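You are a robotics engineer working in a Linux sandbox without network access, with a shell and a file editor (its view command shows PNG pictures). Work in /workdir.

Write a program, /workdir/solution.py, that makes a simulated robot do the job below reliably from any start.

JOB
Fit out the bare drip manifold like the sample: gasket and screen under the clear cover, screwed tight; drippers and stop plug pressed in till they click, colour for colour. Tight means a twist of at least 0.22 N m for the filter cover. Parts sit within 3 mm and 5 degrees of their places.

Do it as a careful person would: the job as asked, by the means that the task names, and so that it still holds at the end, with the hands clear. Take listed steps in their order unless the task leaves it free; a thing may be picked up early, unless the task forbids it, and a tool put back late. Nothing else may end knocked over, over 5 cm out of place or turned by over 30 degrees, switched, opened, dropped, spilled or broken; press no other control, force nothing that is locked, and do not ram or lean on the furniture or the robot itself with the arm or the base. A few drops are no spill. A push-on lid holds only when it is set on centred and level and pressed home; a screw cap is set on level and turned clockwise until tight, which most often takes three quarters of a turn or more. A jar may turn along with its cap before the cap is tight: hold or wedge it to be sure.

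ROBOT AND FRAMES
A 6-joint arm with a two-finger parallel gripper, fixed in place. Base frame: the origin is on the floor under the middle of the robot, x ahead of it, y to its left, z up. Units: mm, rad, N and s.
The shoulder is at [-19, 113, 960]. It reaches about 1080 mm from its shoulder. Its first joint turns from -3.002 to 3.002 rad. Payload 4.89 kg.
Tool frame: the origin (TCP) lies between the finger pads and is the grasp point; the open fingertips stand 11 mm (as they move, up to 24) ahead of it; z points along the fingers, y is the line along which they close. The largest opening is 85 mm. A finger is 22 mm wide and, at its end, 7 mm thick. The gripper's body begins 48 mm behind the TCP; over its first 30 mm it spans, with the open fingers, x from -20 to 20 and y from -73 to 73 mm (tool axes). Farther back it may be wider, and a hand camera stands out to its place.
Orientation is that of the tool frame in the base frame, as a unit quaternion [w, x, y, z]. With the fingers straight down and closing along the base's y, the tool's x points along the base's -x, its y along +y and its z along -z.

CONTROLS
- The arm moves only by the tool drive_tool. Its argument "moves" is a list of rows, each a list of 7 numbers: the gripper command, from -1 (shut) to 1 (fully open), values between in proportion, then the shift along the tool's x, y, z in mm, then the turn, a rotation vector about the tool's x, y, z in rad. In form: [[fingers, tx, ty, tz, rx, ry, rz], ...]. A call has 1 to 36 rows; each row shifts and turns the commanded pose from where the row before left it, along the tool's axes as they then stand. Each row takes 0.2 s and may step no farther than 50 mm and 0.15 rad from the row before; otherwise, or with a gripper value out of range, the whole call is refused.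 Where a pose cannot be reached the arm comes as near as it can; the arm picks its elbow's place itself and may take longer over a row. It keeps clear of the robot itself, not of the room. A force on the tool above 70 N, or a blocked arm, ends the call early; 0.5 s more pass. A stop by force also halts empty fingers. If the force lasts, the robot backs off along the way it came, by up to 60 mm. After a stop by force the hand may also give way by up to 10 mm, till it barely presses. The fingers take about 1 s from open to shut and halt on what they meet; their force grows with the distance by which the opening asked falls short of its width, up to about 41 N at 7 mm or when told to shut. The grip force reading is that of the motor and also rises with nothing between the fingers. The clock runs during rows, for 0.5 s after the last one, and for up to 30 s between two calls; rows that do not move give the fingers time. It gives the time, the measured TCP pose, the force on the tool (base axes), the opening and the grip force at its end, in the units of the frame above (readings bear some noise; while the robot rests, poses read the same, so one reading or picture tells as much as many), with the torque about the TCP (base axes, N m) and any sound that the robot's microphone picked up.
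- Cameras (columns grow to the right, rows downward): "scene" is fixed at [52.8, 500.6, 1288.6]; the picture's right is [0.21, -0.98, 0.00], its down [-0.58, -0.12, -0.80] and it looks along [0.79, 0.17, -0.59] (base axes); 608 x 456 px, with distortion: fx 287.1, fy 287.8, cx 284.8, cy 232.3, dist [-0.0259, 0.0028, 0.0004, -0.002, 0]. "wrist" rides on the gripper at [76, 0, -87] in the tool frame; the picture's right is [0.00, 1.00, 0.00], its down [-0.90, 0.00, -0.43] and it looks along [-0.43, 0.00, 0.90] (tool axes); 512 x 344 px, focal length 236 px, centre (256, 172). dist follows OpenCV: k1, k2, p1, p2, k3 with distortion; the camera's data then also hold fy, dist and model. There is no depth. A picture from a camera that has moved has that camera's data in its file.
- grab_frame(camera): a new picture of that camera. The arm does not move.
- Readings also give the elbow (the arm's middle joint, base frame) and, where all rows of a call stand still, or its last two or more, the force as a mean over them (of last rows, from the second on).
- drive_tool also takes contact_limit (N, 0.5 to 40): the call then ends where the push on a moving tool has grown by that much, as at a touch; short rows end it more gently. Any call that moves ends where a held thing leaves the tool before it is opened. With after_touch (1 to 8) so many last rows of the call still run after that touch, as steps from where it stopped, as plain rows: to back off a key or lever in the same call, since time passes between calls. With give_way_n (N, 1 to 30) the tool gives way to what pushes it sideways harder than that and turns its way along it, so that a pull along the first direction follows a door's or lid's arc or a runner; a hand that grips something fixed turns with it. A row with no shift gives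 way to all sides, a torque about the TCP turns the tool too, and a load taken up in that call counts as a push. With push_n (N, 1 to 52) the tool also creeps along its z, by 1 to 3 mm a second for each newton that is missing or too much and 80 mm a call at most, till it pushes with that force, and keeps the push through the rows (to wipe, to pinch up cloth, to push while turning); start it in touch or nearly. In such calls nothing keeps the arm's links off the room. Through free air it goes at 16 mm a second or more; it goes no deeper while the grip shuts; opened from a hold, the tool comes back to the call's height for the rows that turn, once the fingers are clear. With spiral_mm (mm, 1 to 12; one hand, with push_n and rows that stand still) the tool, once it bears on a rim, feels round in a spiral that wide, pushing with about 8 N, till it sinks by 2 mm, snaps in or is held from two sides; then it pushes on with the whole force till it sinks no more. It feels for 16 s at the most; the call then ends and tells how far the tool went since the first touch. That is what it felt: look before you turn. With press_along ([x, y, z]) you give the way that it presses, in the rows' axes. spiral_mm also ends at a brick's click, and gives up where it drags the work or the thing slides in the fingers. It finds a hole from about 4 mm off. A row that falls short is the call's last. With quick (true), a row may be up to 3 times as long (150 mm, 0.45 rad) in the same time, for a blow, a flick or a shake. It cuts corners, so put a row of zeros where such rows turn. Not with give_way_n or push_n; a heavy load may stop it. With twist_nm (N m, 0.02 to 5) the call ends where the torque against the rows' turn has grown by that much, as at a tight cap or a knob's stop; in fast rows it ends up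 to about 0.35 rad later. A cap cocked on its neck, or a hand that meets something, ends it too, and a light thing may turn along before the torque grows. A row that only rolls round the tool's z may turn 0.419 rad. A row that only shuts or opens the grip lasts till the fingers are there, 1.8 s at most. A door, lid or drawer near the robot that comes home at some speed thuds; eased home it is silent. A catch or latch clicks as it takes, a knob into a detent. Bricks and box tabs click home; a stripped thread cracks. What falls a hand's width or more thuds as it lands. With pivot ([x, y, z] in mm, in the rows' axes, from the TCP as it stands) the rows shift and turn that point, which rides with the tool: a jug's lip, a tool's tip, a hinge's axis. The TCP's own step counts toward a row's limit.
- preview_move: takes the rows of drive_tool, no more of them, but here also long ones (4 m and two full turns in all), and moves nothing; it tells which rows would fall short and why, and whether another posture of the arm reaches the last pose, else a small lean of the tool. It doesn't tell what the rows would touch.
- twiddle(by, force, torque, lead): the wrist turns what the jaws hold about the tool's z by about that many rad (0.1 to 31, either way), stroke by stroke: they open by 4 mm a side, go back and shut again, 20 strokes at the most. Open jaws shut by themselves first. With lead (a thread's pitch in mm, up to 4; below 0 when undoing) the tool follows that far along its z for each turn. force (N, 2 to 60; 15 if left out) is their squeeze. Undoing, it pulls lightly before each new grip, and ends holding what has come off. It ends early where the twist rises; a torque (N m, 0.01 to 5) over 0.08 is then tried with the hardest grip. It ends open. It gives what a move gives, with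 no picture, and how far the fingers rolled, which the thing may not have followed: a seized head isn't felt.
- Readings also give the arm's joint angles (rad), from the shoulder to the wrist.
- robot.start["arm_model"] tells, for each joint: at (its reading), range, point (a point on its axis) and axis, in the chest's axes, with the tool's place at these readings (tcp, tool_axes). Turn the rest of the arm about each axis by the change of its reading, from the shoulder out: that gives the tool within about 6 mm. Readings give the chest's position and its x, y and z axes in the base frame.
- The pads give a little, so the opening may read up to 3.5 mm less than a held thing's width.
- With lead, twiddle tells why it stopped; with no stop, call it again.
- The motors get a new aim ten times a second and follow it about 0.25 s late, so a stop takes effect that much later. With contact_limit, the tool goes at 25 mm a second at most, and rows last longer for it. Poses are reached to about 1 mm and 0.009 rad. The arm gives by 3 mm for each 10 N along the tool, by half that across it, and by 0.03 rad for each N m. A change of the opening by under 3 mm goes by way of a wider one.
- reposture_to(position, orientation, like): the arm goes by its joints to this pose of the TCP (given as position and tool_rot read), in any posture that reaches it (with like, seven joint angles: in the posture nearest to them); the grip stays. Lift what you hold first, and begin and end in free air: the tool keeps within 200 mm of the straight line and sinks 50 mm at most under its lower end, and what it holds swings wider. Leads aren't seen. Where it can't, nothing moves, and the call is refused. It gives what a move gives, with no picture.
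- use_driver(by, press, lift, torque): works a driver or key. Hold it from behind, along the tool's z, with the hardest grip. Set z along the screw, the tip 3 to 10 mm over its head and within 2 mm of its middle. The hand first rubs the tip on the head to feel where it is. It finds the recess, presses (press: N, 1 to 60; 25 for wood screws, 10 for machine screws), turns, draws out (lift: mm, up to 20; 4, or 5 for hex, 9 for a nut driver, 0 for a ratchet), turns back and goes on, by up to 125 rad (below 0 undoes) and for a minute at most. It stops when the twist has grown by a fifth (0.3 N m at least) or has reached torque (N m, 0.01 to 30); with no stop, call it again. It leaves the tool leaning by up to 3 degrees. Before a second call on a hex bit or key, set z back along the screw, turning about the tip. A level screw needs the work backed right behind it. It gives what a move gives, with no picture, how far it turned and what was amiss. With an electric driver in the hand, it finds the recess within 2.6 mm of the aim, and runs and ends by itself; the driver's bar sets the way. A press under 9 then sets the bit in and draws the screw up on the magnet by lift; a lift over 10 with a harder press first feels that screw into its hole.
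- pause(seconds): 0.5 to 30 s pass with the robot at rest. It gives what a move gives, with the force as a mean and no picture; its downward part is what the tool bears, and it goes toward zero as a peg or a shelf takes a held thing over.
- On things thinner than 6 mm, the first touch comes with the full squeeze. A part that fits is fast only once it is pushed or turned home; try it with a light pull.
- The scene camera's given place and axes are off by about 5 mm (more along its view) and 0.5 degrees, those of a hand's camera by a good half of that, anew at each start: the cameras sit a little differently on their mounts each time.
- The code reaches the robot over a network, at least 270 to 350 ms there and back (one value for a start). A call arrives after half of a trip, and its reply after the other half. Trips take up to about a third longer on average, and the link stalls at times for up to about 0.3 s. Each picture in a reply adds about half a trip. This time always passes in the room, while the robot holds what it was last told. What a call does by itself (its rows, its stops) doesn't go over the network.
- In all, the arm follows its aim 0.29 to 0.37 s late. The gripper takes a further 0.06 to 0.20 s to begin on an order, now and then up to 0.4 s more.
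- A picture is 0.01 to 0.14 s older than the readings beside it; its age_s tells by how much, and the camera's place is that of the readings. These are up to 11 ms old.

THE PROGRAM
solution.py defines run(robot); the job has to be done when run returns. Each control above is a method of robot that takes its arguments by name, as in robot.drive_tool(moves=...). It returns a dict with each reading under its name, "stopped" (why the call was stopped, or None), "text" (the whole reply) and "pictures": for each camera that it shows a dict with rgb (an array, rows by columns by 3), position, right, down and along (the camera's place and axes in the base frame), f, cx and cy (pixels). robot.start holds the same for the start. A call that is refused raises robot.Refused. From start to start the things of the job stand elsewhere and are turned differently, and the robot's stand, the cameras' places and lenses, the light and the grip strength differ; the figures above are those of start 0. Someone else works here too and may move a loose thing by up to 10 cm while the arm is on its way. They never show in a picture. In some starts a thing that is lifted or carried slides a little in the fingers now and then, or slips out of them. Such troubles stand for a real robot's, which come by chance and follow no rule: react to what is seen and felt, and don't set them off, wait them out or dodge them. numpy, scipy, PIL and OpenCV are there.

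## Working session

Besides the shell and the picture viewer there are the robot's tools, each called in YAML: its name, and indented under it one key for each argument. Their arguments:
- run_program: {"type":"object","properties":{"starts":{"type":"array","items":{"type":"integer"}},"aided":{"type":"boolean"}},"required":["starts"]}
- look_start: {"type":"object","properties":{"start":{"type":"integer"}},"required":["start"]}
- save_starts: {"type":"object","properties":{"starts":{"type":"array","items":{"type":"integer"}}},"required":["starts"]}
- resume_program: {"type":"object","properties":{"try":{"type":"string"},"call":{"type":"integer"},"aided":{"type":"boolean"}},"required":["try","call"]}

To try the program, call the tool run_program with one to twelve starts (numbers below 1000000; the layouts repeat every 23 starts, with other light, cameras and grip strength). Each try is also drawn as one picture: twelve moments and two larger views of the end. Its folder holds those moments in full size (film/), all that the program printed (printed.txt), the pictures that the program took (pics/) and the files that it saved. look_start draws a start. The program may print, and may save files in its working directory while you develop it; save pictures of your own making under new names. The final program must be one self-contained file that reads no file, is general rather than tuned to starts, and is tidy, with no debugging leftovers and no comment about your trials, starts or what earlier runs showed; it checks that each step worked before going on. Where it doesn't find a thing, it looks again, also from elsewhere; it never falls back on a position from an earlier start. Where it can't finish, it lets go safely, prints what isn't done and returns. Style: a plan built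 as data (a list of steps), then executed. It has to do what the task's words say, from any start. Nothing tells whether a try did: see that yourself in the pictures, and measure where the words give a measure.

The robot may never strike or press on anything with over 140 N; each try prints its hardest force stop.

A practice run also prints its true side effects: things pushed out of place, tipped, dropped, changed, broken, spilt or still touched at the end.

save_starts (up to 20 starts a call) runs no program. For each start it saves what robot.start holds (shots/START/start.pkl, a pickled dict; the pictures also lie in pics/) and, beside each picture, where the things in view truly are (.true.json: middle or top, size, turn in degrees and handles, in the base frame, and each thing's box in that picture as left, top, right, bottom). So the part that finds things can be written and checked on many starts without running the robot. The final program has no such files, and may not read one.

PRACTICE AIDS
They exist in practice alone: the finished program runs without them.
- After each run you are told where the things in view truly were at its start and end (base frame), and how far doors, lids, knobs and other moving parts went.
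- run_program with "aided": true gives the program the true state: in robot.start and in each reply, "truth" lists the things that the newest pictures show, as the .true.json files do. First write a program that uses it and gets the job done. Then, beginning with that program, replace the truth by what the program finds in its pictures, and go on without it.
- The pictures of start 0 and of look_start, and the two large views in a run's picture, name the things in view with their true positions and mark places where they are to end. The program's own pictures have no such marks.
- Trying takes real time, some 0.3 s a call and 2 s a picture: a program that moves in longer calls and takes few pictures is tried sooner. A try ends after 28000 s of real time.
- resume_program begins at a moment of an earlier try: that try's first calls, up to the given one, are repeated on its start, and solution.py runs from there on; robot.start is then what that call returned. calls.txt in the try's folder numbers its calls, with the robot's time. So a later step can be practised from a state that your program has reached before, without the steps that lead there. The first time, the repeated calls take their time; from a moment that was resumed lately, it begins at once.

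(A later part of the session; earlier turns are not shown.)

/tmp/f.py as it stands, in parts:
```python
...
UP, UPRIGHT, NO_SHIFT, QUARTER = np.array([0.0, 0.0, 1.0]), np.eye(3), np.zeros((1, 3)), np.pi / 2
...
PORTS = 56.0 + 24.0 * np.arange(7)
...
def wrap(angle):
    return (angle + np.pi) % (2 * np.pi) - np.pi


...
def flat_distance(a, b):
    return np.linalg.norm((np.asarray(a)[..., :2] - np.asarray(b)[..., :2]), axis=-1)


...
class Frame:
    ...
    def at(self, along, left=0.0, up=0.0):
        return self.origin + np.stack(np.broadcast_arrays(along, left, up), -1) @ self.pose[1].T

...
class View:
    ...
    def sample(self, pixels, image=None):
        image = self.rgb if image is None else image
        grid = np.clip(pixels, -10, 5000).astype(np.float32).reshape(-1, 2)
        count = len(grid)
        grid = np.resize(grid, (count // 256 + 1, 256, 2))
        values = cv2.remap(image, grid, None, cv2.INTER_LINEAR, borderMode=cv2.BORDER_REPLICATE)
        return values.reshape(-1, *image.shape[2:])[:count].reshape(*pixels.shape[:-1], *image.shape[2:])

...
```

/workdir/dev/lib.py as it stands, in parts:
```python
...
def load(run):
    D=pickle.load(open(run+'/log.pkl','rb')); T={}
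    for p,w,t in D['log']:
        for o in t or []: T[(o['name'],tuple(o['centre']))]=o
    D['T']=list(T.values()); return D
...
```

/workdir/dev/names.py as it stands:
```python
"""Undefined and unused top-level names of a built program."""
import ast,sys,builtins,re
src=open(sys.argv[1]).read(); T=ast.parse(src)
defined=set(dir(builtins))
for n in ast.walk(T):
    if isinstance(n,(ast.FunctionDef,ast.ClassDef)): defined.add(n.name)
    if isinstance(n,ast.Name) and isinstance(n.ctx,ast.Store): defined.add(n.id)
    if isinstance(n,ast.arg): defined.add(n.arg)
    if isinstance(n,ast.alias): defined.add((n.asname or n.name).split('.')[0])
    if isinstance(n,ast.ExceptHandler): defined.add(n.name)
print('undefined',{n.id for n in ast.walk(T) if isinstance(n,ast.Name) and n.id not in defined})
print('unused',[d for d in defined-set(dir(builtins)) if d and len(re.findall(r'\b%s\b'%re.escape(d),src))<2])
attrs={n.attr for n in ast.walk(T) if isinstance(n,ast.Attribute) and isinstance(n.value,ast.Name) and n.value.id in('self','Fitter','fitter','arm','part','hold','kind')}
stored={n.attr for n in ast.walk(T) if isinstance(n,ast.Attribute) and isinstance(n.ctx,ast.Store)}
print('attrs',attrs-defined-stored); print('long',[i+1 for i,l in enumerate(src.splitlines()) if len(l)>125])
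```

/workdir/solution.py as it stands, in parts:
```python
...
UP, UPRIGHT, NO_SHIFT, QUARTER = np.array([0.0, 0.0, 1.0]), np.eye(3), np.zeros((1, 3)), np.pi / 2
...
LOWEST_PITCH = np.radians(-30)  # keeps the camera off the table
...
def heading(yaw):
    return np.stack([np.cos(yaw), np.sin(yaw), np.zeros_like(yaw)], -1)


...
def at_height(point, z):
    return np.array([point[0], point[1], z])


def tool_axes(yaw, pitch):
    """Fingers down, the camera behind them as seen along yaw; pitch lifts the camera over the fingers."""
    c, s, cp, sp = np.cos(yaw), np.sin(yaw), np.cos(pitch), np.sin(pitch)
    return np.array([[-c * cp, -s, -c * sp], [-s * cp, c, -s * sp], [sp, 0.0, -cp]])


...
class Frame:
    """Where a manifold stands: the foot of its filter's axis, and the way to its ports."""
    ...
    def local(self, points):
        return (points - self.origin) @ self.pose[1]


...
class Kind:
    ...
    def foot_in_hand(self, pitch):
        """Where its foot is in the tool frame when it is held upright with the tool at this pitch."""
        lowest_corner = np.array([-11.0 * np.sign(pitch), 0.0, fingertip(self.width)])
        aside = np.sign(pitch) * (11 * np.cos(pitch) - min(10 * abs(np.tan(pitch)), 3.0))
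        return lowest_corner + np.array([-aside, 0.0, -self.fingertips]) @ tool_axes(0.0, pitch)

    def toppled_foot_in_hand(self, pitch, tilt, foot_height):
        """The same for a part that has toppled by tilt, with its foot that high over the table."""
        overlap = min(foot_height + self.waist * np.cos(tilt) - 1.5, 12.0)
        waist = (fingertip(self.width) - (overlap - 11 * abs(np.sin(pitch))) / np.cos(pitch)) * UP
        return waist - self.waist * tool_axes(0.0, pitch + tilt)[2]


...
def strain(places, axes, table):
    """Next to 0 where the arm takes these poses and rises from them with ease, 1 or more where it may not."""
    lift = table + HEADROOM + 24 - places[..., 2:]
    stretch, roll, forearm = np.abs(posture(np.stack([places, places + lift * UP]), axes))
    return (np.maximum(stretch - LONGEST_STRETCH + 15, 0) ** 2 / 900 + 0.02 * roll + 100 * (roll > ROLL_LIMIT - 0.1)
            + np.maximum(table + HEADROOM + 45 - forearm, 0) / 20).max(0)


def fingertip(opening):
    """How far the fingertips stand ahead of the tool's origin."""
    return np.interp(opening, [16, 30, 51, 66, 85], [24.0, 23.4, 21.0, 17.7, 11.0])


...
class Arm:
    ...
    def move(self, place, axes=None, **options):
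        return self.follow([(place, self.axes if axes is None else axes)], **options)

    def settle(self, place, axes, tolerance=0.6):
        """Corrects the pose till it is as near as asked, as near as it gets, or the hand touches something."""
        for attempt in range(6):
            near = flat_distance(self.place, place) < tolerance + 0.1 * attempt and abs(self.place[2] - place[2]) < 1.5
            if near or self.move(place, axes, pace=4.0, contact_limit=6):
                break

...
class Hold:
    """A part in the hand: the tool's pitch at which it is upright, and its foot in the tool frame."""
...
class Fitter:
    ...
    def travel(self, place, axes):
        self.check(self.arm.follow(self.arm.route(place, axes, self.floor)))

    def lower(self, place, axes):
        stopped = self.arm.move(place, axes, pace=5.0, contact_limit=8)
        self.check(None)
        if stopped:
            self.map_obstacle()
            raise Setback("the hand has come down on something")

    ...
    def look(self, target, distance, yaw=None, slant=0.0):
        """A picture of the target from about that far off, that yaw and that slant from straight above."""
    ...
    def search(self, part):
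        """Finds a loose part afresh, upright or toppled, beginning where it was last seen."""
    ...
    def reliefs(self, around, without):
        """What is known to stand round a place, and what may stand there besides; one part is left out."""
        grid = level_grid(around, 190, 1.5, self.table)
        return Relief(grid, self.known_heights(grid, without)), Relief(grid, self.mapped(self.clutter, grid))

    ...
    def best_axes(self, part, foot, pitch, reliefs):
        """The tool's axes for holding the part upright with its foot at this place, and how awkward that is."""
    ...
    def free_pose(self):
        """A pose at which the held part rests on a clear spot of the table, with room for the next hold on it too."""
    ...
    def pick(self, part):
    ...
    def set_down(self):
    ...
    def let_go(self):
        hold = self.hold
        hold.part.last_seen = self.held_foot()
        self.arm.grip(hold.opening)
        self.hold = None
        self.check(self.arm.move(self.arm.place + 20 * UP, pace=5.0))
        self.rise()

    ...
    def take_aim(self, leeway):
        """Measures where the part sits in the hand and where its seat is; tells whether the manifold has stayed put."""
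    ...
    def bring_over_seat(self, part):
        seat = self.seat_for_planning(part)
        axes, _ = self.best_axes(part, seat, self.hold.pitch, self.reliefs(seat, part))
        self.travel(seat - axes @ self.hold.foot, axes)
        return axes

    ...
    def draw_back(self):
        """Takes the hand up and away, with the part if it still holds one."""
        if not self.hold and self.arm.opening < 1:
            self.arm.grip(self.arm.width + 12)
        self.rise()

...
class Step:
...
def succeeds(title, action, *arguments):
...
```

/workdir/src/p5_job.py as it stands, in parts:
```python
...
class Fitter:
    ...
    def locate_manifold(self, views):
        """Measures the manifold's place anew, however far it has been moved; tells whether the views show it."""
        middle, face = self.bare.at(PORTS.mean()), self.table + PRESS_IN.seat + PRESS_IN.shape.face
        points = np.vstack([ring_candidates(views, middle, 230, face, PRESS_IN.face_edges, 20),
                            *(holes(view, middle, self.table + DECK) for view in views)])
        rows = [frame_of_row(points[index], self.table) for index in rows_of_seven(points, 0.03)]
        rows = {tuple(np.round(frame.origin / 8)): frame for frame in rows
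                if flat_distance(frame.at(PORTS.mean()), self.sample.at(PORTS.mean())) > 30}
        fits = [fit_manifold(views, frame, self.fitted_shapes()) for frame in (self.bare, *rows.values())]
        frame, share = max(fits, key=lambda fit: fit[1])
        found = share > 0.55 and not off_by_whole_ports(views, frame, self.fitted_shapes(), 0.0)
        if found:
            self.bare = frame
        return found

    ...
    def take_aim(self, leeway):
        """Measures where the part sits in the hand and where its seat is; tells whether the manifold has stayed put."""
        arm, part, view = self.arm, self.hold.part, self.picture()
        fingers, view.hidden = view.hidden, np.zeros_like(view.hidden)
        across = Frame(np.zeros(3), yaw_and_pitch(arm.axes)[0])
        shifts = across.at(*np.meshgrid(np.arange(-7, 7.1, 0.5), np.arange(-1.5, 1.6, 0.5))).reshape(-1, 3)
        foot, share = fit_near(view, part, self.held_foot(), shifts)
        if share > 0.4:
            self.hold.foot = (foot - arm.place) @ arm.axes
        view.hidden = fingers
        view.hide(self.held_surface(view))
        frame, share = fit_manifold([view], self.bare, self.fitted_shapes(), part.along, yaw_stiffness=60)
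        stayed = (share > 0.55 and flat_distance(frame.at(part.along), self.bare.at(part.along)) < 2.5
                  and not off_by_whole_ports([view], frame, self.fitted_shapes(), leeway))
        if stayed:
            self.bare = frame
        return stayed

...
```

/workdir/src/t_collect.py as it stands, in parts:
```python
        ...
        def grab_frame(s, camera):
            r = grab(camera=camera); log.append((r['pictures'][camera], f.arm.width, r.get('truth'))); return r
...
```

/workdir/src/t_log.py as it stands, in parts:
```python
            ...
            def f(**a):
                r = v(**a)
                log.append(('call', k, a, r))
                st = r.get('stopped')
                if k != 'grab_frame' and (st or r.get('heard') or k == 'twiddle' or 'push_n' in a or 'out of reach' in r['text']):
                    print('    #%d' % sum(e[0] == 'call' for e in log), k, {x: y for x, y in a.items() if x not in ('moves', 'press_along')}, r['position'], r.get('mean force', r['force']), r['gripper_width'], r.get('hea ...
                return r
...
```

```bash
cd /workdir && python - <<'EOF'
def sub(path, old, new):
    s=open(path).read(); assert s.count(old)==1,(path,s.count(old),old[:60]); open(path,'w').write(s.replace(old,new))
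J='src/p5_job.py'
sub(J,'''        rows = {tuple(np.round(frame.origin / 8)): frame for frame in rows
                if flat_distance(frame.at(PORTS.mean()), self.sample.at(PORTS.mean())) > 30}
''','''        rows = {tuple(np.round(frame.origin / 8)): frame for frame in rows if abs(wrap(frame.yaw - self.bare.yaw)) < QUARTER
                and flat_distance(frame.at(PORTS.mean()), self.sample.at(PORTS.mean())) > 30}
''')
sub(J,"stayed = (share > 0.55 and","stayed = (share > 0.5 and")
EOF
cat > dev/shifts.py <<'EOF'
"""When the manifolds and the holder moved."""
import sys,pickle,glob,numpy as np
for run in sorted(sum([glob.glob('/workdir/runs/'+a) for a in sys.argv[1:]],[])):
    L=pickle.load(open(run+'/log.pkl','rb')); n=0; seen={}; step=''; out=[]
    for e in L:
        if e[0]=='enter' and e[1] in('pick','insert','screw_tight','set_down','press_home'): step=e[1]+' '+''.join(e[2])[-6:]
        if e[0]=='call':
            n+=1
            for t in e[3].get('truth') or []:
                if t['name'].split()[-1] in('manifold','holder','rest','block'):
                    c=np.r_[t['centre'][:2],t['yaw']]; o=seen.setdefault(t['name'],c)
                    if np.abs(c-o).max()>=2: out.append('%s #%d %s %s'%(t['name'][:9],n,step,(c-o).round())); seen[t['name']]=c
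    print(run[-11:],' | '.join(out))
EOF
python dev/shifts.py '023_*' '021_*'; sed -n 28,37p runs/023_start79/trace.txt | cut -c1-200
```

```text
021_start66 
021_start67 
021_start68 
021_start69 
021_start70 dripper h #297 pick port 1 [-2.  2.  0.]
021_start71 
021_start72 dripper h #286 pick port 1 [-3.  1. -1.]
021_start73 
021_start74 
021_start75 bare drip #234 insert port 5 [-1. -2. -1.]
021_start76 
021_start77 
023_start63 bare drip #154 screw_tight cover [-3.  2. -2.]
023_start66 dripper h #296 pick port 1 [0. 2. 0.]
023_start68 
023_start78 
023_start79 bare drip #126 insert cover [-6. -3.  0.]
023_start80 bare drip #145 screw_tight cover [-1. -2.  1.] | dripper h #296 pick p plug [ 2. -1.  0.]
023_start81 
023_start82 
023_start83 
023_start84 
023_start85 
023_start86 
done: fit the screen
    pick part d(tool) [-0.07  0.46  0.  ] share 0.87 mis 0.44 w 64.6 pitch 0
    take_aim part d(tool) [0.23 1.19 0.  ] share 0.65 mis 0.41 w 44.5 pitch 0
    take_aim manifold d(tool) [ 0.17 -0.13  0.  ] dyaw 0.02 share 0.92
    take_aim part d(tool) [-0.27 -0.12  0.  ] share 0.61 mis 0.35 w 44.5 pitch -0
    take_aim manifold d(tool) [-0.21  0.07  0.  ] dyaw -0.04 share 0.92
    #125 drive_tool {'contact_limit': 4} [178.0, 726.9, 844.0] [0.5, 0.4, -1.0] 44.5   stopped in row 5: the force on the tool changed by as much as was asked; th 
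    #126 drive_tool {'push_n': 8, 'spiral_mm': 3} [174.0, 725.0, 838.5] [-0.09, -0.59, 6.67] 44.5    
done: fit the cover
    look_at_manifold manifold d(tool) [-0.45 -1.18 -0.03] dyaw 0.24 share 0.39
```

```bash
cd /workdir && cat > src/t_scen.py <<'EOF'


def forced(name, value, action, *arguments):
    old = getattr(Fitter, name); setattr(Fitter, name, value)
    try: action(*arguments)
    finally: setattr(Fitter, name, old)


def lay(f, part):
    axes, _ = f.best_axes(part, part.foot, LOWEST_PITCH, f.reliefs(part.foot, part))
    hold = Hold(part, LOWEST_PITCH, part.kind.foot_in_hand(LOWEST_PITCH), -QUARTER)
    forced('hold_for_fitting', lambda s, p: (axes, hold), f.pick, part)
    f.set_down()


def invert(f, part):
    lay(f, part); f.search(part)
    hold = Hold(part, LOWEST_PITCH - QUARTER, part.kind.toppled_foot_in_hand(LOWEST_PITCH, -QUARTER, part.foot[2] - f.table), -np.pi)
    forced('hold_for_turning', lambda s, p: (tool_axes(part.yaw + np.pi, LOWEST_PITCH), hold), f.pick, part)
    f.set_down()


def on_table(f, part):
    f.pick(part); f.hold.set_down_at = 0.0; f.set_down()


def against_holder(f, part):
    lay(f, part); f.search(part)
    T = None
    for _ in range(1):
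        f.look(f.bare.at(120, -80, 10), 300)
        T = [t for t in f.robot.grab_frame(camera='wrist')['truth'] if t['name'] == 'dripper holder'][0]
    H = Frame(at_height(np.array(T['centre'], float), f.table), np.radians(T['yaw']))
    if H.local(f.bare.at(100))[1] < 0: H = Frame(H.origin, H.yaw + np.pi)
    others = [p.foot for p in f.parts if p.foot is not None and p is not part]
    u = max(np.arange(-90, 91, 5), key=lambda u: min([flat_distance(H.at(u, -27), o) for o in others] or [0]))
    height = part.foot[2] - f.table; best = None
    for side in (-1, 1):
        for aside in (-5, 5):
            foot = np.array([aside, -side * part.whole.height / 2, fingertip(part.whole.height) + 1.5 - height])
            a0 = tool_axes(part.yaw + side * QUARTER, 0.0)
            for flip in (0, np.pi):
                a1 = tool_axes(H.yaw + QUARTER + flip, 0.0)
                if (aside * a1[:, 0]) @ heading(H.yaw + QUARTER) > 0:
                    place = H.at(u, -27.0, height) - a1 @ (foot * [1, 0, 1])
                    cost = strain(place, a1, f.table) + strain(part.foot - a0 @ foot, a0, f.table)
                    if best is None or cost < best[0]: best = cost, a0, Hold(part, QUARTER, foot, QUARTER, True), place, a1
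    forced('hold_for_turning', lambda s, p: best[1:3], f.pick, part)
    forced('free_pose', lambda s: best[3:], f.set_down)


def half_in(f, part):
    f.pick(part)
    arm, kind = f.arm, part.kind
    axes = f.bring_over_seat(part); f.take_aim(0.0)
    over = lambda h: f.bare.at(part.along, 0, h) - axes @ f.hold.foot
    f.lower(over(kind.entry + 10), axes); f.take_aim(0.1); arm.settle(over(kind.entry + 2.5), axes, tolerance=0.4)
    arm.move(over(kind.entry - 3.5), axes, pace=1.5, contact_limit=4)
    f.let_go()


def drop(f, part):
    f.pick(part); f.hold.set_down_at = 0.0
    place, axes = f.free_pose(); f.travel(place, axes); f.lower(place + 35 * UP, axes); f.let_go()


def misplace(along, left, turn):
    def act(f, part):
        f.pick(part)
        f.bare = Frame(f.bare.at(100 + along, left) - 100 * heading(f.bare.yaw + turn), f.bare.yaw + turn)
    return act


_assembly = assembly


def assembly(parts):
    tricks = dict(zip(parts, (on_table, misplace(48, 0, 0), lay, misplace(24, 0, 0), half_in, against_holder, misplace(-40, 30, 0.2), drop, None, invert)))
    plan = []
    for step in _assembly(parts):
        if step.title.startswith('fit') and tricks[step.arguments[0]]:
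            trick = tricks[step.arguments[0]]
            plan.append(Step('trick', lambda f, p, trick=trick: (print('  TRICK', trick.__name__), succeeds('trick', trick, f, p) or f.draw_back()), step.arguments, attempts=1))
        plan.append(step)
    return plan
EOF
cat src/p?_*.py src/t_scen.py src/t_log.py > solution.py && python dev/names.py solution.py
```

```text
undefined set()
unused ['__getattr__']
attrs set()
long [381, 1559, 1619, 1624, 1645, 1646, 1654, 1658, 1660, 1665, 1678, 1683, 1690]
```

run_program:
  starts: [63,66,68,81,82,85]
  aided: true

```text
start 63: the program ran to its end; ended at 3209 s after 1197 calls; force stops 0; side effects: none; picture: runs/024_start63/film.png
truly, at the start (base frame, mm): bare drip manifold middle [386.0, -585.0, 764.0], turned -86.0 degrees; gasket middle [303.0, -379.0, 754.0], turned -174.0 degrees; filter screen middle [389.0, -428.0, 769.0], turned -121.0 degrees; filter cover middle [561.0, -346.0, 770.0], turned -154.0 degrees; dripper middle [303.0, -580.0, 762.0], turned 180.0 degrees; dripper middle [283.0, -763.0, 758.0], turned 42.0 degrees; stop plug middle [328.0, -823.0, 752.0], turned 16.0 degrees; dripper middle [303.0, -472.0, 762.0], turned 180.0 degrees; dripper middle [261.0, -518.0, 758.0], turned 88.0 degrees; dripper middle [303.0, -616.0, 762.0], turned 180.0 degrees; dripper middle [303.0, -508.0, 762.0], turned 180.0 degrees; sample drip manifold middle [495.0, -580.0, 789.0], turned -90.0 degrees; gasket rest middle [303.0, -379.0, 746.0], turned -84.0 degrees; dripper holder middle [303.0, -580.0, 747.0], turned -90.0 degrees; mouldy soil block middle [570.0, -440.0, 761.0], turned -160.0 degrees; vermiculite cup middle [700.0, -530.0, 783.0], turned 180.0 degrees
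truly, at the end (base frame, mm): bare drip manifold middle [385.0, -583.0, 764.0], turned -86.0 degrees; gasket middle [376.0, -493.0, 776.0], turned -161.0 degrees; filter screen middle [375.0, -494.0, 803.0], turned -121.0 degrees; filter cover middle [376.0, -494.0, 808.0], turned -56.0 degrees; dripper middle [379.0, -550.0, 782.0], turned -5.0 degrees; dripper middle [381.0, -574.0, 782.0], turned -128.0 degrees; stop plug middle [383.0, -598.0, 776.0], turned 66.0 degrees; dripper middle [384.0, -621.0, 782.0], turned 137.0 degrees; dripper middle [386.0, -645.0, 782.0], turned -137.0 degrees; dripper middle [387.0, -669.0, 782.0], turned 152.0 degrees; dripper middle [389.0, -693.0, 782.0], turned -163.0 degrees; sample drip manifold middle [495.0, -580.0, 789.0], turned -90.0 degrees; dripper holder middle [307.0, -579.0, 747.0], turned -90.0 degrees; mouldy soil block middle [570.0, -440.0, 761.0], turned -160.0 degrees; gasket rest middle [303.0, -379.0, 746.0], turned -84.0 degrees; seed dish middle [720.0, -690.0, 753.0], turned 180.0 degrees
setback: fit the dripper of port 5: the fingers met something beside the dripper of port 5
setback: fit the dripper of port 5: the fingers met something beside the dripper of port 5
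setback: fit the dripper of port 5: the fingers met something beside the dripper of port 5
setback: fit the dripper of port 5: the fingers met something beside the dripper of port 5
setback: fit the dripper of port 5: the fingers met something beside the dripper of port 5
setback: fit the dripper of port 5: the fingers met something beside the dripper of port 5
the manifold is fitted out
t 3208.4 pics 245 cpu 607

start 66: the program ran to its end; ended at 2228 s after 806 calls; force stops 0; side effects: none; picture: runs/024_start66/film.png
truly, at the start (base frame, mm): bare drip manifold middle [310.0, 722.0, 764.0], turned 45.0 degrees; gasket middle [223.0, 530.0, 754.0], turned -41.0 degrees; filter screen middle [52.0, 701.0, 769.0], turned 42.0 degrees; filter cover middle [136.0, 597.0, 770.0], turned 96.0 degrees; dripper middle [348.0, 655.0, 762.0], turned -46.0 degrees; dripper middle [472.0, 805.0, 758.0], turned -134.0 degrees; stop plug middle [501.0, 845.0, 752.0], turned 131.0 degrees; dripper middle [516.0, 799.0, 758.0], turned -53.0 degrees; dripper middle [322.0, 630.0, 762.0], turned -46.0 degrees; dripper middle [374.0, 680.0, 762.0], turned -46.0 degrees; dripper middle [297.0, 604.0, 762.0], turned -46.0 degrees; gasket rest middle [223.0, 530.0, 746.0], turned 49.0 degrees
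truly, at the end (base frame, mm): bare drip manifold middle [306.0, 719.0, 764.0], turned 44.0 degrees; gasket middle [244.0, 654.0, 776.0], turned 22.0 degrees; filter screen middle [244.0, 655.0, 803.0], turned 27.0 degrees; filter cover middle [244.0, 654.0, 808.0], turned -113.0 degrees; dripper middle [346.0, 659.0, 762.0], turned -48.0 degrees; dripper middle [472.0, 805.0, 758.0], turned -134.0 degrees; stop plug middle [501.0, 845.0, 752.0], turned 131.0 degrees; dripper middle [516.0, 799.0, 758.0], turned -53.0 degrees; dripper middle [268.0, 547.0, 748.0], turned 78.0 degrees; dripper middle [370.0, 776.0, 782.0], turned -45.0 degrees; dripper middle [387.0, 793.0, 782.0], turned -76.0 degrees; gasket rest middle [223.0, 530.0, 746.0], turned 49.0 degrees; dripper holder middle [346.0, 659.0, 747.0], turned 42.0 degrees; sample drip manifold middle [237.0, 795.0, 789.0], turned 45.0 degrees; mouldy soil block middle [85.0, 750.0, 761.0], turned -25.0 degrees; vermiculite cup middle [57.0, 905.0, 783.0], turned -45.0 degrees
setback: fit the cover: the cover does not go in
setback: fit the cover: the cover does not go in
setback: trick: the fingers met something beside the dripper of port 5
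setback: fit the dripper of port 5: the fingers met something beside the dripper of port 5
setback: fit the dripper of port 5: the fingers met something beside the dripper of port 5
setback: fit the dripper of port 5: the fingers met something beside the dripper of port 5
setback: fit the dripper of port 5: the fingers met something beside the dripper of port 5
setback: fit the dripper of port 5: the fingers met something beside the dripper of port 5
setback: fit the dripper of port 5: the fingers met something beside the dripper of port 5
setback: fit the dripper of port 5: the fingers met something beside the dripper of port 5
setback: fit the dripper of port 5: the fingers met something beside the dripper of port 5
setback: fit the dripper of port 5: the fingers met something beside the dripper of port 5
setback: fit the dripper of port 5: the fingers met something beside the dripper of port 5
not done: fit the dripper of port 5; trick; fit the dripper of port 4; trick; fit the dripper of port 2; fit the dripper of port 1; trick; fit the stop plug; inspect the ports
t 2227.4 pics 184 cpu 445

start 68: the program ran to its end; ended at 2184 s after 784 calls; force stops 0; side effects: none; picture: runs/024_start68/film.png
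truly, at the start (base frame, mm): bare drip manifold middle [691.0, -280.0, 764.0], turned -90.0 degrees; gasket middle [621.0, -92.0, 754.0], turned -179.0 degrees; filter screen middle [902.0, -80.0, 769.0], turned -64.0 degrees; filter cover middle [789.0, -106.0, 770.0], turned -144.0 degrees; dripper middle [610.0, -273.0, 762.0], turned -176.0 degrees; dripper middle [632.0, -432.0, 758.0], turned 138.0 degrees; stop plug middle [745.0, -493.0, 752.0], turned -141.0 degrees; dripper middle [602.0, -165.0, 762.0], turned -176.0 degrees; dripper middle [792.0, -435.0, 758.0], turned 135.0 degrees; dripper middle [623.0, -489.0, 758.0], turned -161.0 degrees; dripper middle [688.0, -123.0, 758.0], turned -67.0 degrees; gasket rest middle [621.0, -92.0, 746.0], turned -89.0 degrees; dripper holder middle [610.0, -273.0, 747.0], turned -86.0 degrees; sample drip manifold middle [795.0, -280.0, 789.0], turned -90.0 degrees
truly, at the end (base frame, mm): bare drip manifold middle [691.0, -279.0, 764.0], turned -90.0 degrees; gasket middle [687.0, -190.0, 776.0], turned -135.0 degrees; filter screen middle [687.0, -189.0, 803.0], turned -168.0 degrees; filter cover middle [687.0, -189.0, 808.0], turned -174.0 degrees; dripper middle [610.0, -273.0, 762.0], turned -176.0 degrees; dripper middle [632.0, -432.0, 758.0], turned 138.0 degrees; dripper middle [602.0, -165.0, 762.0], turned -176.0 degrees; dripper middle [590.0, -354.0, 748.0], turned 5.0 degrees; dripper middle [688.0, -365.0, 782.0], turned -171.0 degrees; dripper middle [688.0, -389.0, 782.0], turned -109.0 degrees; dripper holder middle [610.0, -273.0, 747.0], turned -86.0 degrees; sample drip manifold middle [795.0, -280.0, 789.0], turned -90.0 degrees; gasket rest middle [621.0, -92.0, 746.0], turned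 -89.0 degrees; mouldy soil block middle [870.0, -140.0, 761.0], turned -160.0 degrees
setback: trick: the cover has left the hand
setback: fit the dripper of port 5: the fingers met something beside the dripper of port 5
setback: fit the dripper of port 5: the fingers met something beside the dripper of port 5
setback: fit the dripper of port 5: the fingers met something beside the dripper of port 5
setback: fit the dripper of port 5: the fingers met something beside the dripper of port 5
setback: fit the dripper of port 5: the fingers met something beside the dripper of port 5
setback: fit the dripper of port 5: the fingers met something beside the dripper of port 5
setback: fit the dripper of port 5: the fingers met something beside the dripper of port 5
setback: fit the dripper of port 5: the fingers met something beside the dripper of port 5
setback: fit the dripper of port 5: the fingers met something beside the dripper of port 5
setback: fit the dripper of port 5: the fingers met something beside the dripper of port 5
not done: fit the dripper of port 5; trick; fit the dripper of port 4; trick; fit the dripper of port 2; fit the dripper of port 1; trick; fit the stop plug; inspect the ports
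t 2183.3 pics 191 cpu 409

start 81: the program ran to its end; ended at 2164 s after 758 calls; force stops 0; side effects: none; picture: runs/024_start81/film.png
truly, at the start (base frame, mm): bare drip manifold middle [488.0, 595.0, 764.0], turned 1.0 degrees; gasket middle [297.0, 503.0, 754.0], turned -93.0 degrees; filter screen middle [361.0, 470.0, 769.0], turned -87.0 degrees; filter cover middle [287.0, 600.0, 770.0], turned -5.0 degrees; dripper middle [735.0, 525.0, 758.0], turned 41.0 degrees; dripper middle [657.0, 669.0, 758.0], turned -66.0 degrees; stop plug middle [621.0, 474.0, 752.0], turned -130.0 degrees; dripper middle [361.0, 516.0, 762.0], turned -90.0 degrees; dripper middle [651.0, 551.0, 758.0], turned 168.0 degrees; dripper middle [505.0, 516.0, 762.0], turned -90.0 degrees; dripper middle [332.0, 657.0, 758.0], turned 22.0 degrees; dripper holder middle [469.0, 516.0, 747.0], turned 0.0 degrees; gasket rest middle [297.0, 503.0, 746.0], turned -3.0 degrees
truly, at the end (base frame, mm): bare drip manifold middle [488.0, 595.0, 764.0], turned 1.0 degrees; gasket middle [398.0, 591.0, 776.0], turned -80.0 degrees; filter screen middle [399.0, 590.0, 803.0], turned -132.0 degrees; filter cover middle [398.0, 590.0, 808.0], turned 106.0 degrees; dripper middle [735.0, 525.0, 758.0], turned 41.0 degrees; dripper middle [657.0, 669.0, 758.0], turned -66.0 degrees; dripper middle [361.0, 516.0, 762.0], turned -90.0 degrees; dripper middle [490.0, 489.0, 748.0], turned 98.0 degrees; dripper middle [574.0, 593.0, 782.0], turned -99.0 degrees; dripper middle [598.0, 594.0, 782.0], turned 24.0 degrees; dripper holder middle [469.0, 516.0, 747.0], turned 0.0 degrees; sample drip manifold middle [480.0, 695.0, 789.0], turned 0.0 degrees;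 gasket rest middle [297.0, 503.0, 746.0], turned -3.0 degrees; mouldy soil block middle [340.0, 770.0, 761.0], turned -70.0 degrees; vermiculite cup middle [430.0, 900.0, 783.0], turned -90.0 degrees
setback: trick: the dripper of port 6 has left the hand
setback: fit the dripper of port 5: the fingers met something beside the dripper of port 5
setback: fit the dripper of port 5: the fingers met something beside the dripper of port 5
setback: fit the dripper of port 5: the fingers met something beside the dripper of port 5
setback: fit the dripper of port 5: the fingers met something beside the dripper of port 5
setback: fit the dripper of port 5: the fingers met something beside the dripper of port 5
setback: fit the dripper of port 5: the fingers met something beside the dripper of port 5
setback: fit the dripper of port 5: the fingers met something beside the dripper of port 5
setback: fit the dripper of port 5: the fingers met something beside the dripper of port 5
setback: fit the dripper of port 5: the fingers met something beside the dripper of port 5
setback: fit the dripper of port 5: the fingers met something beside the dripper of port 5
not done: fit the dripper of port 5; trick; fit the dripper of port 4; trick; fit the dripper of port 2; fit the dripper of port 1; trick; fit the stop plug; inspect the ports
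t 2164.1 pics 174 cpu 444

start 82: the program ran to its end; ended at 2753 s after 1005 calls; force stops 0; side effects: none; picture: runs/024_start82/film.png
truly, at the start (base frame, mm): bare drip manifold middle [269.0, 646.0, 764.0], turned 92.0 degrees; gasket middle [330.0, 438.0, 754.0], turned 0.0 degrees; filter screen middle [387.0, 441.0, 769.0], turned 79.0 degrees; filter cover middle [83.0, 418.0, 770.0], turned -16.0 degrees; dripper middle [346.0, 821.0, 758.0], turned 31.0 degrees; dripper middle [244.0, 830.0, 758.0], turned -80.0 degrees; stop plug middle [302.0, 852.0, 752.0], turned 143.0 degrees; dripper middle [274.0, 480.0, 758.0], turned -158.0 degrees; dripper middle [347.0, 594.0, 762.0], turned 0.0 degrees; dripper middle [392.0, 709.0, 758.0], turned -168.0 degrees; dripper middle [388.0, 516.0, 758.0], turned -164.0 degrees; plastic plant pot middle [-200.0, 450.0, 785.0], turned 0.0 degrees; plastic plant pot middle [-60.0, 440.0, 785.0], turned 0.0 degrees; vermiculite cup middle [-50.0, 580.0, 783.0], turned 0.0 degrees; mouldy soil block middle [80.0, 490.0, 761.0], turned 20.0 degrees; plant label middle [-208.0, 666.0, 741.0], turned 3.0 degrees
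truly, at the end (base frame, mm): bare drip manifold middle [268.0, 645.0, 764.0], turned 92.0 degrees; gasket middle [275.0, 555.0, 776.0], turned 25.0 degrees; filter screen middle [275.0, 556.0, 803.0], turned 78.0 degrees; filter cover middle [274.0, 555.0, 808.0], turned 71.0 degrees; dripper middle [273.0, 611.0, 782.0], turned 162.0 degrees; dripper middle [272.0, 635.0, 782.0], turned 106.0 degrees; stop plug middle [271.0, 659.0, 776.0], turned 58.0 degrees; dripper middle [270.0, 683.0, 782.0], turned -152.0 degrees; dripper middle [269.0, 707.0, 782.0], turned -89.0 degrees; dripper middle [269.0, 731.0, 782.0], turned -156.0 degrees; dripper middle [268.0, 755.0, 782.0], turned -164.0 degrees; sample drip manifold middle [155.0, 630.0, 789.0], turned 90.0 degrees; dripper holder middle [347.0, 630.0, 747.0], turned 90.0 degrees; mouldy soil block middle [80.0, 490.0, 761.0], turned 20.0 degrees; gasket rest middle [330.0, 438.0, 746.0], turned 90.0 degrees; vermiculite cup middle [-50.0, 580.0, 783.0], turned 0.0 degrees
setback: fit the dripper of port 5: the fingers met something beside the dripper of port 5
setback: fit the dripper of port 5: the fingers met something beside the dripper of port 5
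setback: fit the dripper of port 5: the fingers met something beside the dripper of port 5
setback: fit the dripper of port 2: the fingers did not close on the dripper of port 2
setback: trick: the stop plug has left the hand
the manifold is fitted out
t 2752.9 pics 199 cpu 537

start 85: the program ran to its end; ended at 2063 s after 724 calls; force stops 0; side effects: none; picture: runs/024_start85/film.png
truly, at the start (base frame, mm): bare drip manifold middle [764.0, -73.0, 764.0], turned -41.0 degrees; gasket middle [585.0, -6.0, 754.0], turned -128.0 degrees; filter screen middle [770.0, 247.0, 769.0], turned 125.0 degrees; filter cover middle [624.0, 102.0, 770.0], turned -147.0 degrees; dripper middle [838.0, -275.0, 758.0], turned -17.0 degrees; dripper middle [913.0, -205.0, 758.0], turned 33.0 degrees; stop plug middle [758.0, -180.0, 756.0], turned -135.0 degrees; dripper middle [631.0, -53.0, 762.0], turned -135.0 degrees; dripper middle [682.0, -104.0, 762.0], turned -135.0 degrees; dripper middle [689.0, -177.0, 758.0], turned -51.0 degrees; dripper middle [671.0, 69.0, 758.0], turned -6.0 degrees; dripper holder middle [707.0, -129.0, 747.0], turned -45.0 degrees; gasket rest middle [585.0, -6.0, 746.0], turned -38.0 degrees; sample drip manifold middle [831.0, 11.0, 789.0], turned -45.0 degrees; mouldy soil block middle [785.0, 163.0, 761.0], turned -115.0 degrees
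truly, at the end (base frame, mm): bare drip manifold middle [764.0, -73.0, 764.0], turned -41.0 degrees; gasket middle [693.0, -16.0, 776.0], turned 44.0 degrees; filter screen middle [694.0, -16.0, 803.0], turned 39.0 degrees; filter cover middle [694.0, -17.0, 808.0], turned -40.0 degrees; dripper middle [838.0, -275.0, 758.0], turned -17.0 degrees; dripper middle [913.0, -205.0, 758.0], turned 33.0 degrees; stop plug middle [758.0, -180.0, 756.0], turned -135.0 degrees; dripper middle [632.0, -52.0, 762.0], turned -135.0 degrees; dripper middle [676.0, -133.0, 748.0], turned -133.0 degrees; dripper middle [827.0, -132.0, 782.0], turned -66.0 degrees; dripper middle [845.0, -148.0, 782.0], turned -42.0 degrees; dripper holder middle [708.0, -129.0, 747.0], turned -45.0 degrees; gasket rest middle [585.0, -6.0, 746.0], turned -38.0 degrees; sample drip manifold middle [831.0, 11.0, 789.0], turned -45.0 degrees; mouldy soil block middle [785.0, 163.0, 761.0], turned -115.0 degrees; vermiculite cup middle [940.0, 191.0, 783.0], turned -135.0 degrees
setback: fit the dripper of port 5: the fingers met something beside the dripper of port 5
setback: fit the dripper of port 5: the fingers met something beside the dripper of port 5
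setback: fit the dripper of port 5: the fingers met something beside the dripper of port 5
setback: fit the dripper of port 5: the fingers met something beside the dripper of port 5
setback: fit the dripper of port 5: the fingers met something beside the dripper of port 5
setback: fit the dripper of port 5: the fingers met something beside the dripper of port 5
setback: fit the dripper of port 5: the fingers met something beside the dripper of port 5
setback: fit the dripper of port 5: the fingers met something beside the dripper of port 5
setback: fit the dripper of port 5: the fingers met something beside the dripper of port 5
setback: fit the dripper of port 5: the fingers met something beside the dripper of port 5
not done: fit the dripper of port 5; trick; fit the dripper of port 4; trick; fit the dripper of port 2; fit the dripper of port 1; trick; fit the stop plug; inspect the ports
t 2062.3 pics 167 cpu 399
```

```bash
cd /workdir; ls; ls src dev; wc -l src/*.py; cat build.sh
```

```text
__pycache__
all.txt
build.sh
dev
pics
runs
shots
solution.py
src
src_old
start0
v
dev:
base.py
cal.pkl
calls.py
cand.pkl
held.pkl
inhand.py
judge.py
lib.py
meas.py
meas2.py
meas3.py
meas4.py
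mkheld.py
mktop.py
mont.py
moves.py
names.py
o0.txt
o1.txt
shifts.py
show.py
sight.pkl
slides.py
t1.py
t10.py
t11.py
t12.py
t13.py
t14.py
t15.py
t16.py
t17.py
t18.py
t19.py
t2.py
t20.py
t21.py
t22.py
t23.py
t24.py
t25.py
t26.py
t27.py
t3.py
t4.py
t5.py
t6.py
t7.py
t8.py
t9.py
t_scene.py
top.pkl
x17.npy

src:
p0_base.py
p1_cam.py
p2_fit.py
p3_parts.py
p4_arm.py
p5_job.py
t_collect.py
t_log.py
t_scen.py
t_topple.py
  118 src/p0_base.py
  112 src/p1_cam.py
  249 src/p2_fit.py
  312 src/p3_parts.py
  120 src/p4_arm.py
  630 src/p5_job.py
   19 src/t_collect.py
   75 src/t_log.py
   85 src/t_scen.py
   40 src/t_topple.py
 1760 total
#!/bin/bash
cd /workdir; if [ "$1" = final ]; then cat src/p?_*.py > solution.py; else cat src/p?_*.py src/t_log.py > solution.py; fi; python -m py_compile solution.py && python -m pyflakes solution.py 2>/dev/null; wc -l solution.py
```

```bash
cd /workdir; cat src/p0_*.py src/p1_*.py
```

```text
"""Fits out a bare drip manifold like the sample beside it.

Units are mm, rad and N; places are in the robot's base frame.
"""
from dataclasses import dataclass
from functools import cache, partial
from itertools import product

import cv2
import numpy as np
from scipy import ndimage
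from scipy.optimize import least_squares
from scipy.spatial import cKDTree
from scipy.spatial.transform import Rotation

UP, UPRIGHT, NO_SHIFT, QUARTER = np.array([0.0, 0.0, 1.0]), np.eye(3), np.zeros((1, 3)), np.pi / 2

# The manifold: heights over the table, lengths from the filter's axis along the row of ports.
USUAL_TABLE = 740.0
PORTS = 56.0 + 24.0 * np.arange(7)
PORT_RADIUS, DECK = 3.3, 33.8
BORE_RADIUS, NECK_RADIUS, NECK_TOP, HOUSING_RADIUS = 11.25, 18.0, 49.0, 27.7
BASE_SPAN, BASE_HALF_WIDTH, BASE_TOP = (-33.5, 213.3), 34.7, 11.0
BAR_END, BAR_HALF_WIDTH, INLET_END, INLET_TOP = 211.8, 13.0, 42.0, 30.0
THREAD_PITCH, TIGHTENING_TORQUE = 2.0, 0.3  # the torque is in N m; 0.22 counts as tight

# The hand's camera, in the tool frame.
CAMERA_AT = np.array([76.0, 0.0, -87.0])
CAMERA_AXES = np.array([[0.0, 1.0, 0.0], [-0.9023, 0.0, -0.4311], [-0.4311, 0.0, 0.9023]]).T
LINE_OF_SIGHT = np.array([-0.267, 0.0, 0.964])  # through the part of the picture that the fingers never hide

# The arm.
SHOULDER = np.array([60.0, 0.0, 960.0])
TOOL_LENGTH, WRIST_OFFSET, WRIST_LINK, LONGEST_STRETCH, ROLL_LIMIT = 242.0, 134.0, 100.0, 806.0, 3.0
WIDE_OPEN = 85.0
LOWEST_PITCH = np.radians(-30)  # keeps the camera off the table
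HEADROOM = 112.0  # over the table: clear of all that stands round the work

# Where the camera looks for loose parts: along the bare manifold and to its left.
SWEEP = ((-110, -70), (90, -90), (290, -60), (270, 140), (90, 170), (-70, 270), (-110, 130))


class Setback(Exception):
    """A step has not worked; it may be tried afresh."""


# ---------------------------------------------------------------- geometry

def unit(v):
    return v / np.linalg.norm(v, axis=-1, keepdims=True)


def dot(a, b):
    return (a * b).sum(-1)


def heading(yaw):
    return np.stack([np.cos(yaw), np.sin(yaw), np.zeros_like(yaw)], -1)


def bearing(v):
    return np.arctan2(v[..., 1], v[..., 0])


def wrap(angle):
    return (angle + np.pi) % (2 * np.pi) - np.pi


def turned(rotvec):
    return Rotation.from_rotvec(rotvec).as_matrix()


def flat_distance(a, b):
    return np.linalg.norm((np.asarray(a)[..., :2] - np.asarray(b)[..., :2]), axis=-1)


def at_height(point, z):
    return np.array([point[0], point[1], z])


def tool_axes(yaw, pitch):
    """Fingers down, the camera behind them as seen along yaw; pitch lifts the camera over the fingers."""
    c, s, cp, sp = np.cos(yaw), np.sin(yaw), np.cos(pitch), np.sin(pitch)
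    return np.array([[-c * cp, -s, -c * sp], [-s * cp, c, -s * sp], [sp, 0.0, -cp]])


def tipped(yaw, tilt):
    """The axes of a part that is tipped by tilt, its foot toward yaw."""
    return turned(-tilt * heading(yaw + QUARTER))


def yaw_and_pitch(axes):
    return np.arctan2(-axes[0, 1], axes[1, 1]), np.arctan2(axes[2, 0], -axes[2, 2])


def circle(centre, radius, count=32):
    """Points round a level circle, and its tangents there."""
    angles = np.arange(count) * 2 * np.pi / count
    outward = np.c_[np.cos(angles), np.sin(angles), np.zeros(count)]
    return centre + radius * outward, np.cross(UP, outward)


@dataclass
class Frame:
    """Where a manifold stands: the foot of its filter's axis, and the way to its ports."""
    origin: np.ndarray
    yaw: float

    @property
    def pose(self):
        return self.origin, np.array([heading(self.yaw), heading(self.yaw + QUARTER), UP]).T

    def at(self, along, left=0.0, up=0.0):
        return self.origin + np.stack(np.broadcast_arrays(along, left, up), -1) @ self.pose[1].T

    def local(self, points):
        return (points - self.origin) @ self.pose[1]


# ---------------------------------------------------------------- pictures

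class View:
    """A picture and its camera. mount is the shift and the turn that correct the camera's given place."""

    def __init__(self, picture, mount=None, opening=None):
        self.rgb = np.asarray(picture["rgb"], np.float32)
        self.size = np.array(self.rgb.shape[1::-1])
        left, _, right = np.linalg.svd(np.array([picture[k] for k in ("right", "down", "along")]).T)
        self.given_axes, self.given_place = left @ right, np.array(picture["position"], float)
        self.focal = np.array([picture["f"], picture.get("fy", picture["f"])])
        self.centre = np.array([picture["cx"], picture["cy"]]) - 0.5
        self.distortion = picture.get("dist")
        self.hidden = np.zeros(self.rgb.shape[:2], bool) if opening is None else self.finger_mask(opening)
        self.correct(np.zeros(6) if mount is None else mount)
        self.grain = cache(lambda: edge_grain(self.rgb))

    def correct(self, mount):
        self.place = self.given_place + self.given_axes @ mount[:3]
        self.axes = self.given_axes @ turned(mount[3:])

    def finger_mask(self, opening):
        mask = np.zeros(self.rgb.shape[:2], np.uint8)
        gap, top = 0.95 * opening - 8, np.interp(opening, [16, 51, 85], [176, 180, 192])
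        for side in (-1, 1):
            outline = [(gap, top), (gap + 42, top), (gap + 95, 245), (gap + 190, 285), (260, 300), (260, 400),
                       (0, 400), (0, 318), (gap + 22, 318), (gap + 22, 275), (gap, 250)]
            cv2.fillPoly(mask, [np.int32([(self.centre[0] + side * u, v) for u, v in outline])], 1)
        return mask.astype(bool)

    def hide(self, points):
        """Leaves out the part of the picture that a solid with these corners fills."""
        mask = np.zeros(self.rgb.shape[:2], np.uint8)
        cv2.fillConvexPoly(mask, cv2.convexHull(np.int32(np.clip(self.project(points), -2000, 2000))), 1)
        self.hidden |= ndimage.binary_dilation(mask, iterations=4)

    def project(self, points):
        local = (points - self.place) @ self.axes
        xy = local[..., :2] / np.maximum(local[..., 2:], 1e-3)
        if self.distortion is not None:
            r2 = np.minimum((xy ** 2).sum(-1, keepdims=True), 4.0)
            xy = xy * (1 + self.distortion[0] * r2 + self.distortion[1] * r2 ** 2)
        return xy * self.focal + self.centre

    def on_plane(self, pixels, z):
        xy = (pixels - self.centre) / self.focal
        rays = np.concatenate([xy, np.ones_like(xy[..., :1])], -1) @ self.axes.T
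        return self.place + rays * (z - self.place[2]) / rays[..., 2:]

    def shows(self, pixels, margin=2):
        inside = ((pixels >= margin) & (pixels < self.size - 1 - margin)).all(-1)
        index = np.where(inside[..., None], pixels, 0).astype(int)
        return inside & ~self.hidden[index[..., 1], index[..., 0]]

    def sample(self, pixels, image=None):
        image = self.rgb if image is None else image
        grid = np.clip(pixels, -10, 5000).astype(np.float32).reshape(-1, 2)
        count = len(grid)
        grid = np.resize(grid, (count // 256 + 1, 256, 2))
        values = cv2.remap(image, grid, None, cv2.INTER_LINEAR, borderMode=cv2.BORDER_REPLICATE)
        return values.reshape(-1, *image.shape[2:])[:count].reshape(*pixels.shape[:-1], *image.shape[2:])

    def colours(self, points):
        """The colours that the picture has at these places, and whether it shows them."""
        pixels = self.project(points)
        return self.sample(pixels), self.shows(pixels)


def edge_grain(rgb):
    """The direction of the edge at each pixel as the cosine and sine of twice its normal's angle; 0 where plain."""
    smooth = cv2.GaussianBlur(np.sqrt(rgb + 8), (0, 0), 0.7)
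    gx, gy = (cv2.Sobel(smooth, -1, *order, scale=1 / 8) for order in ((1, 0), (0, 1)))
    energy = (gx * gx + gy * gy).sum(-1) + 0.3 ** 2
    return np.stack([(gx * gx - gy * gy).sum(-1) / energy, 2 * (gx * gy).sum(-1) / energy], -1)


def level_grid(centre, half, step, z):
    """A square of points at height z."""
    ticks = np.arange(-half, half + step / 2, step)
    x, y = np.meshgrid(centre[0] + ticks, centre[1] + ticks)
    return np.stack([x, y, np.full_like(x, z)], -1)


def hue_saturation_value(rgb):
    hsv = cv2.cvtColor(np.asarray(rgb, np.float32).reshape(-1, 1, 3), cv2.COLOR_RGB2HSV)
    return np.moveaxis(hsv.reshape(np.shape(rgb)), -1, 0)


def is_wood(rgb):
    hue, saturation, value = hue_saturation_value(rgb)
    return (hue > 14) & (hue < 46) & (saturation > 0.42) & (value > 70)


def peaks(score, spacing, count):
    """Indices of the highest local maxima, the best first."""
    found = np.argwhere((score == ndimage.maximum_filter(score, spacing)) & (score > 0))
    return [tuple(i) for i in found[np.argsort(-score[tuple(found.T)])[:count]]]


def likely_spots(view, hand):
    """Dark patches on wood within reach, as the fixed camera shows them; those near the hand come first."""
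    grid = level_grid((0, 0), 1200, 8, USUAL_TABLE + 15)
    rgb, shown = view.colours(grid)
    wood = is_wood(rgb) & shown
    dark = shown & ~wood & (rgb.max(-1) < 0.55 * np.median(rgb[wood].max(-1) if wood.any() else 200))
    share = lambda mask, mm: ndimage.gaussian_filter(mask.astype(float), mm / 8)
    score = np.minimum(share(dark, 60), 0.4) * share(wood, 130) / (share(shown, 130) + 0.1)
    score *= np.abs(flat_distance(grid, SHOULDER) - 750) < 200
    score *= np.exp(-wrap(np.arctan2(grid[..., 1], grid[..., 0]) - bearing(hand)) ** 2 / 2)
    return [grid[i] for i in peaks(score, 31, 3)]
```

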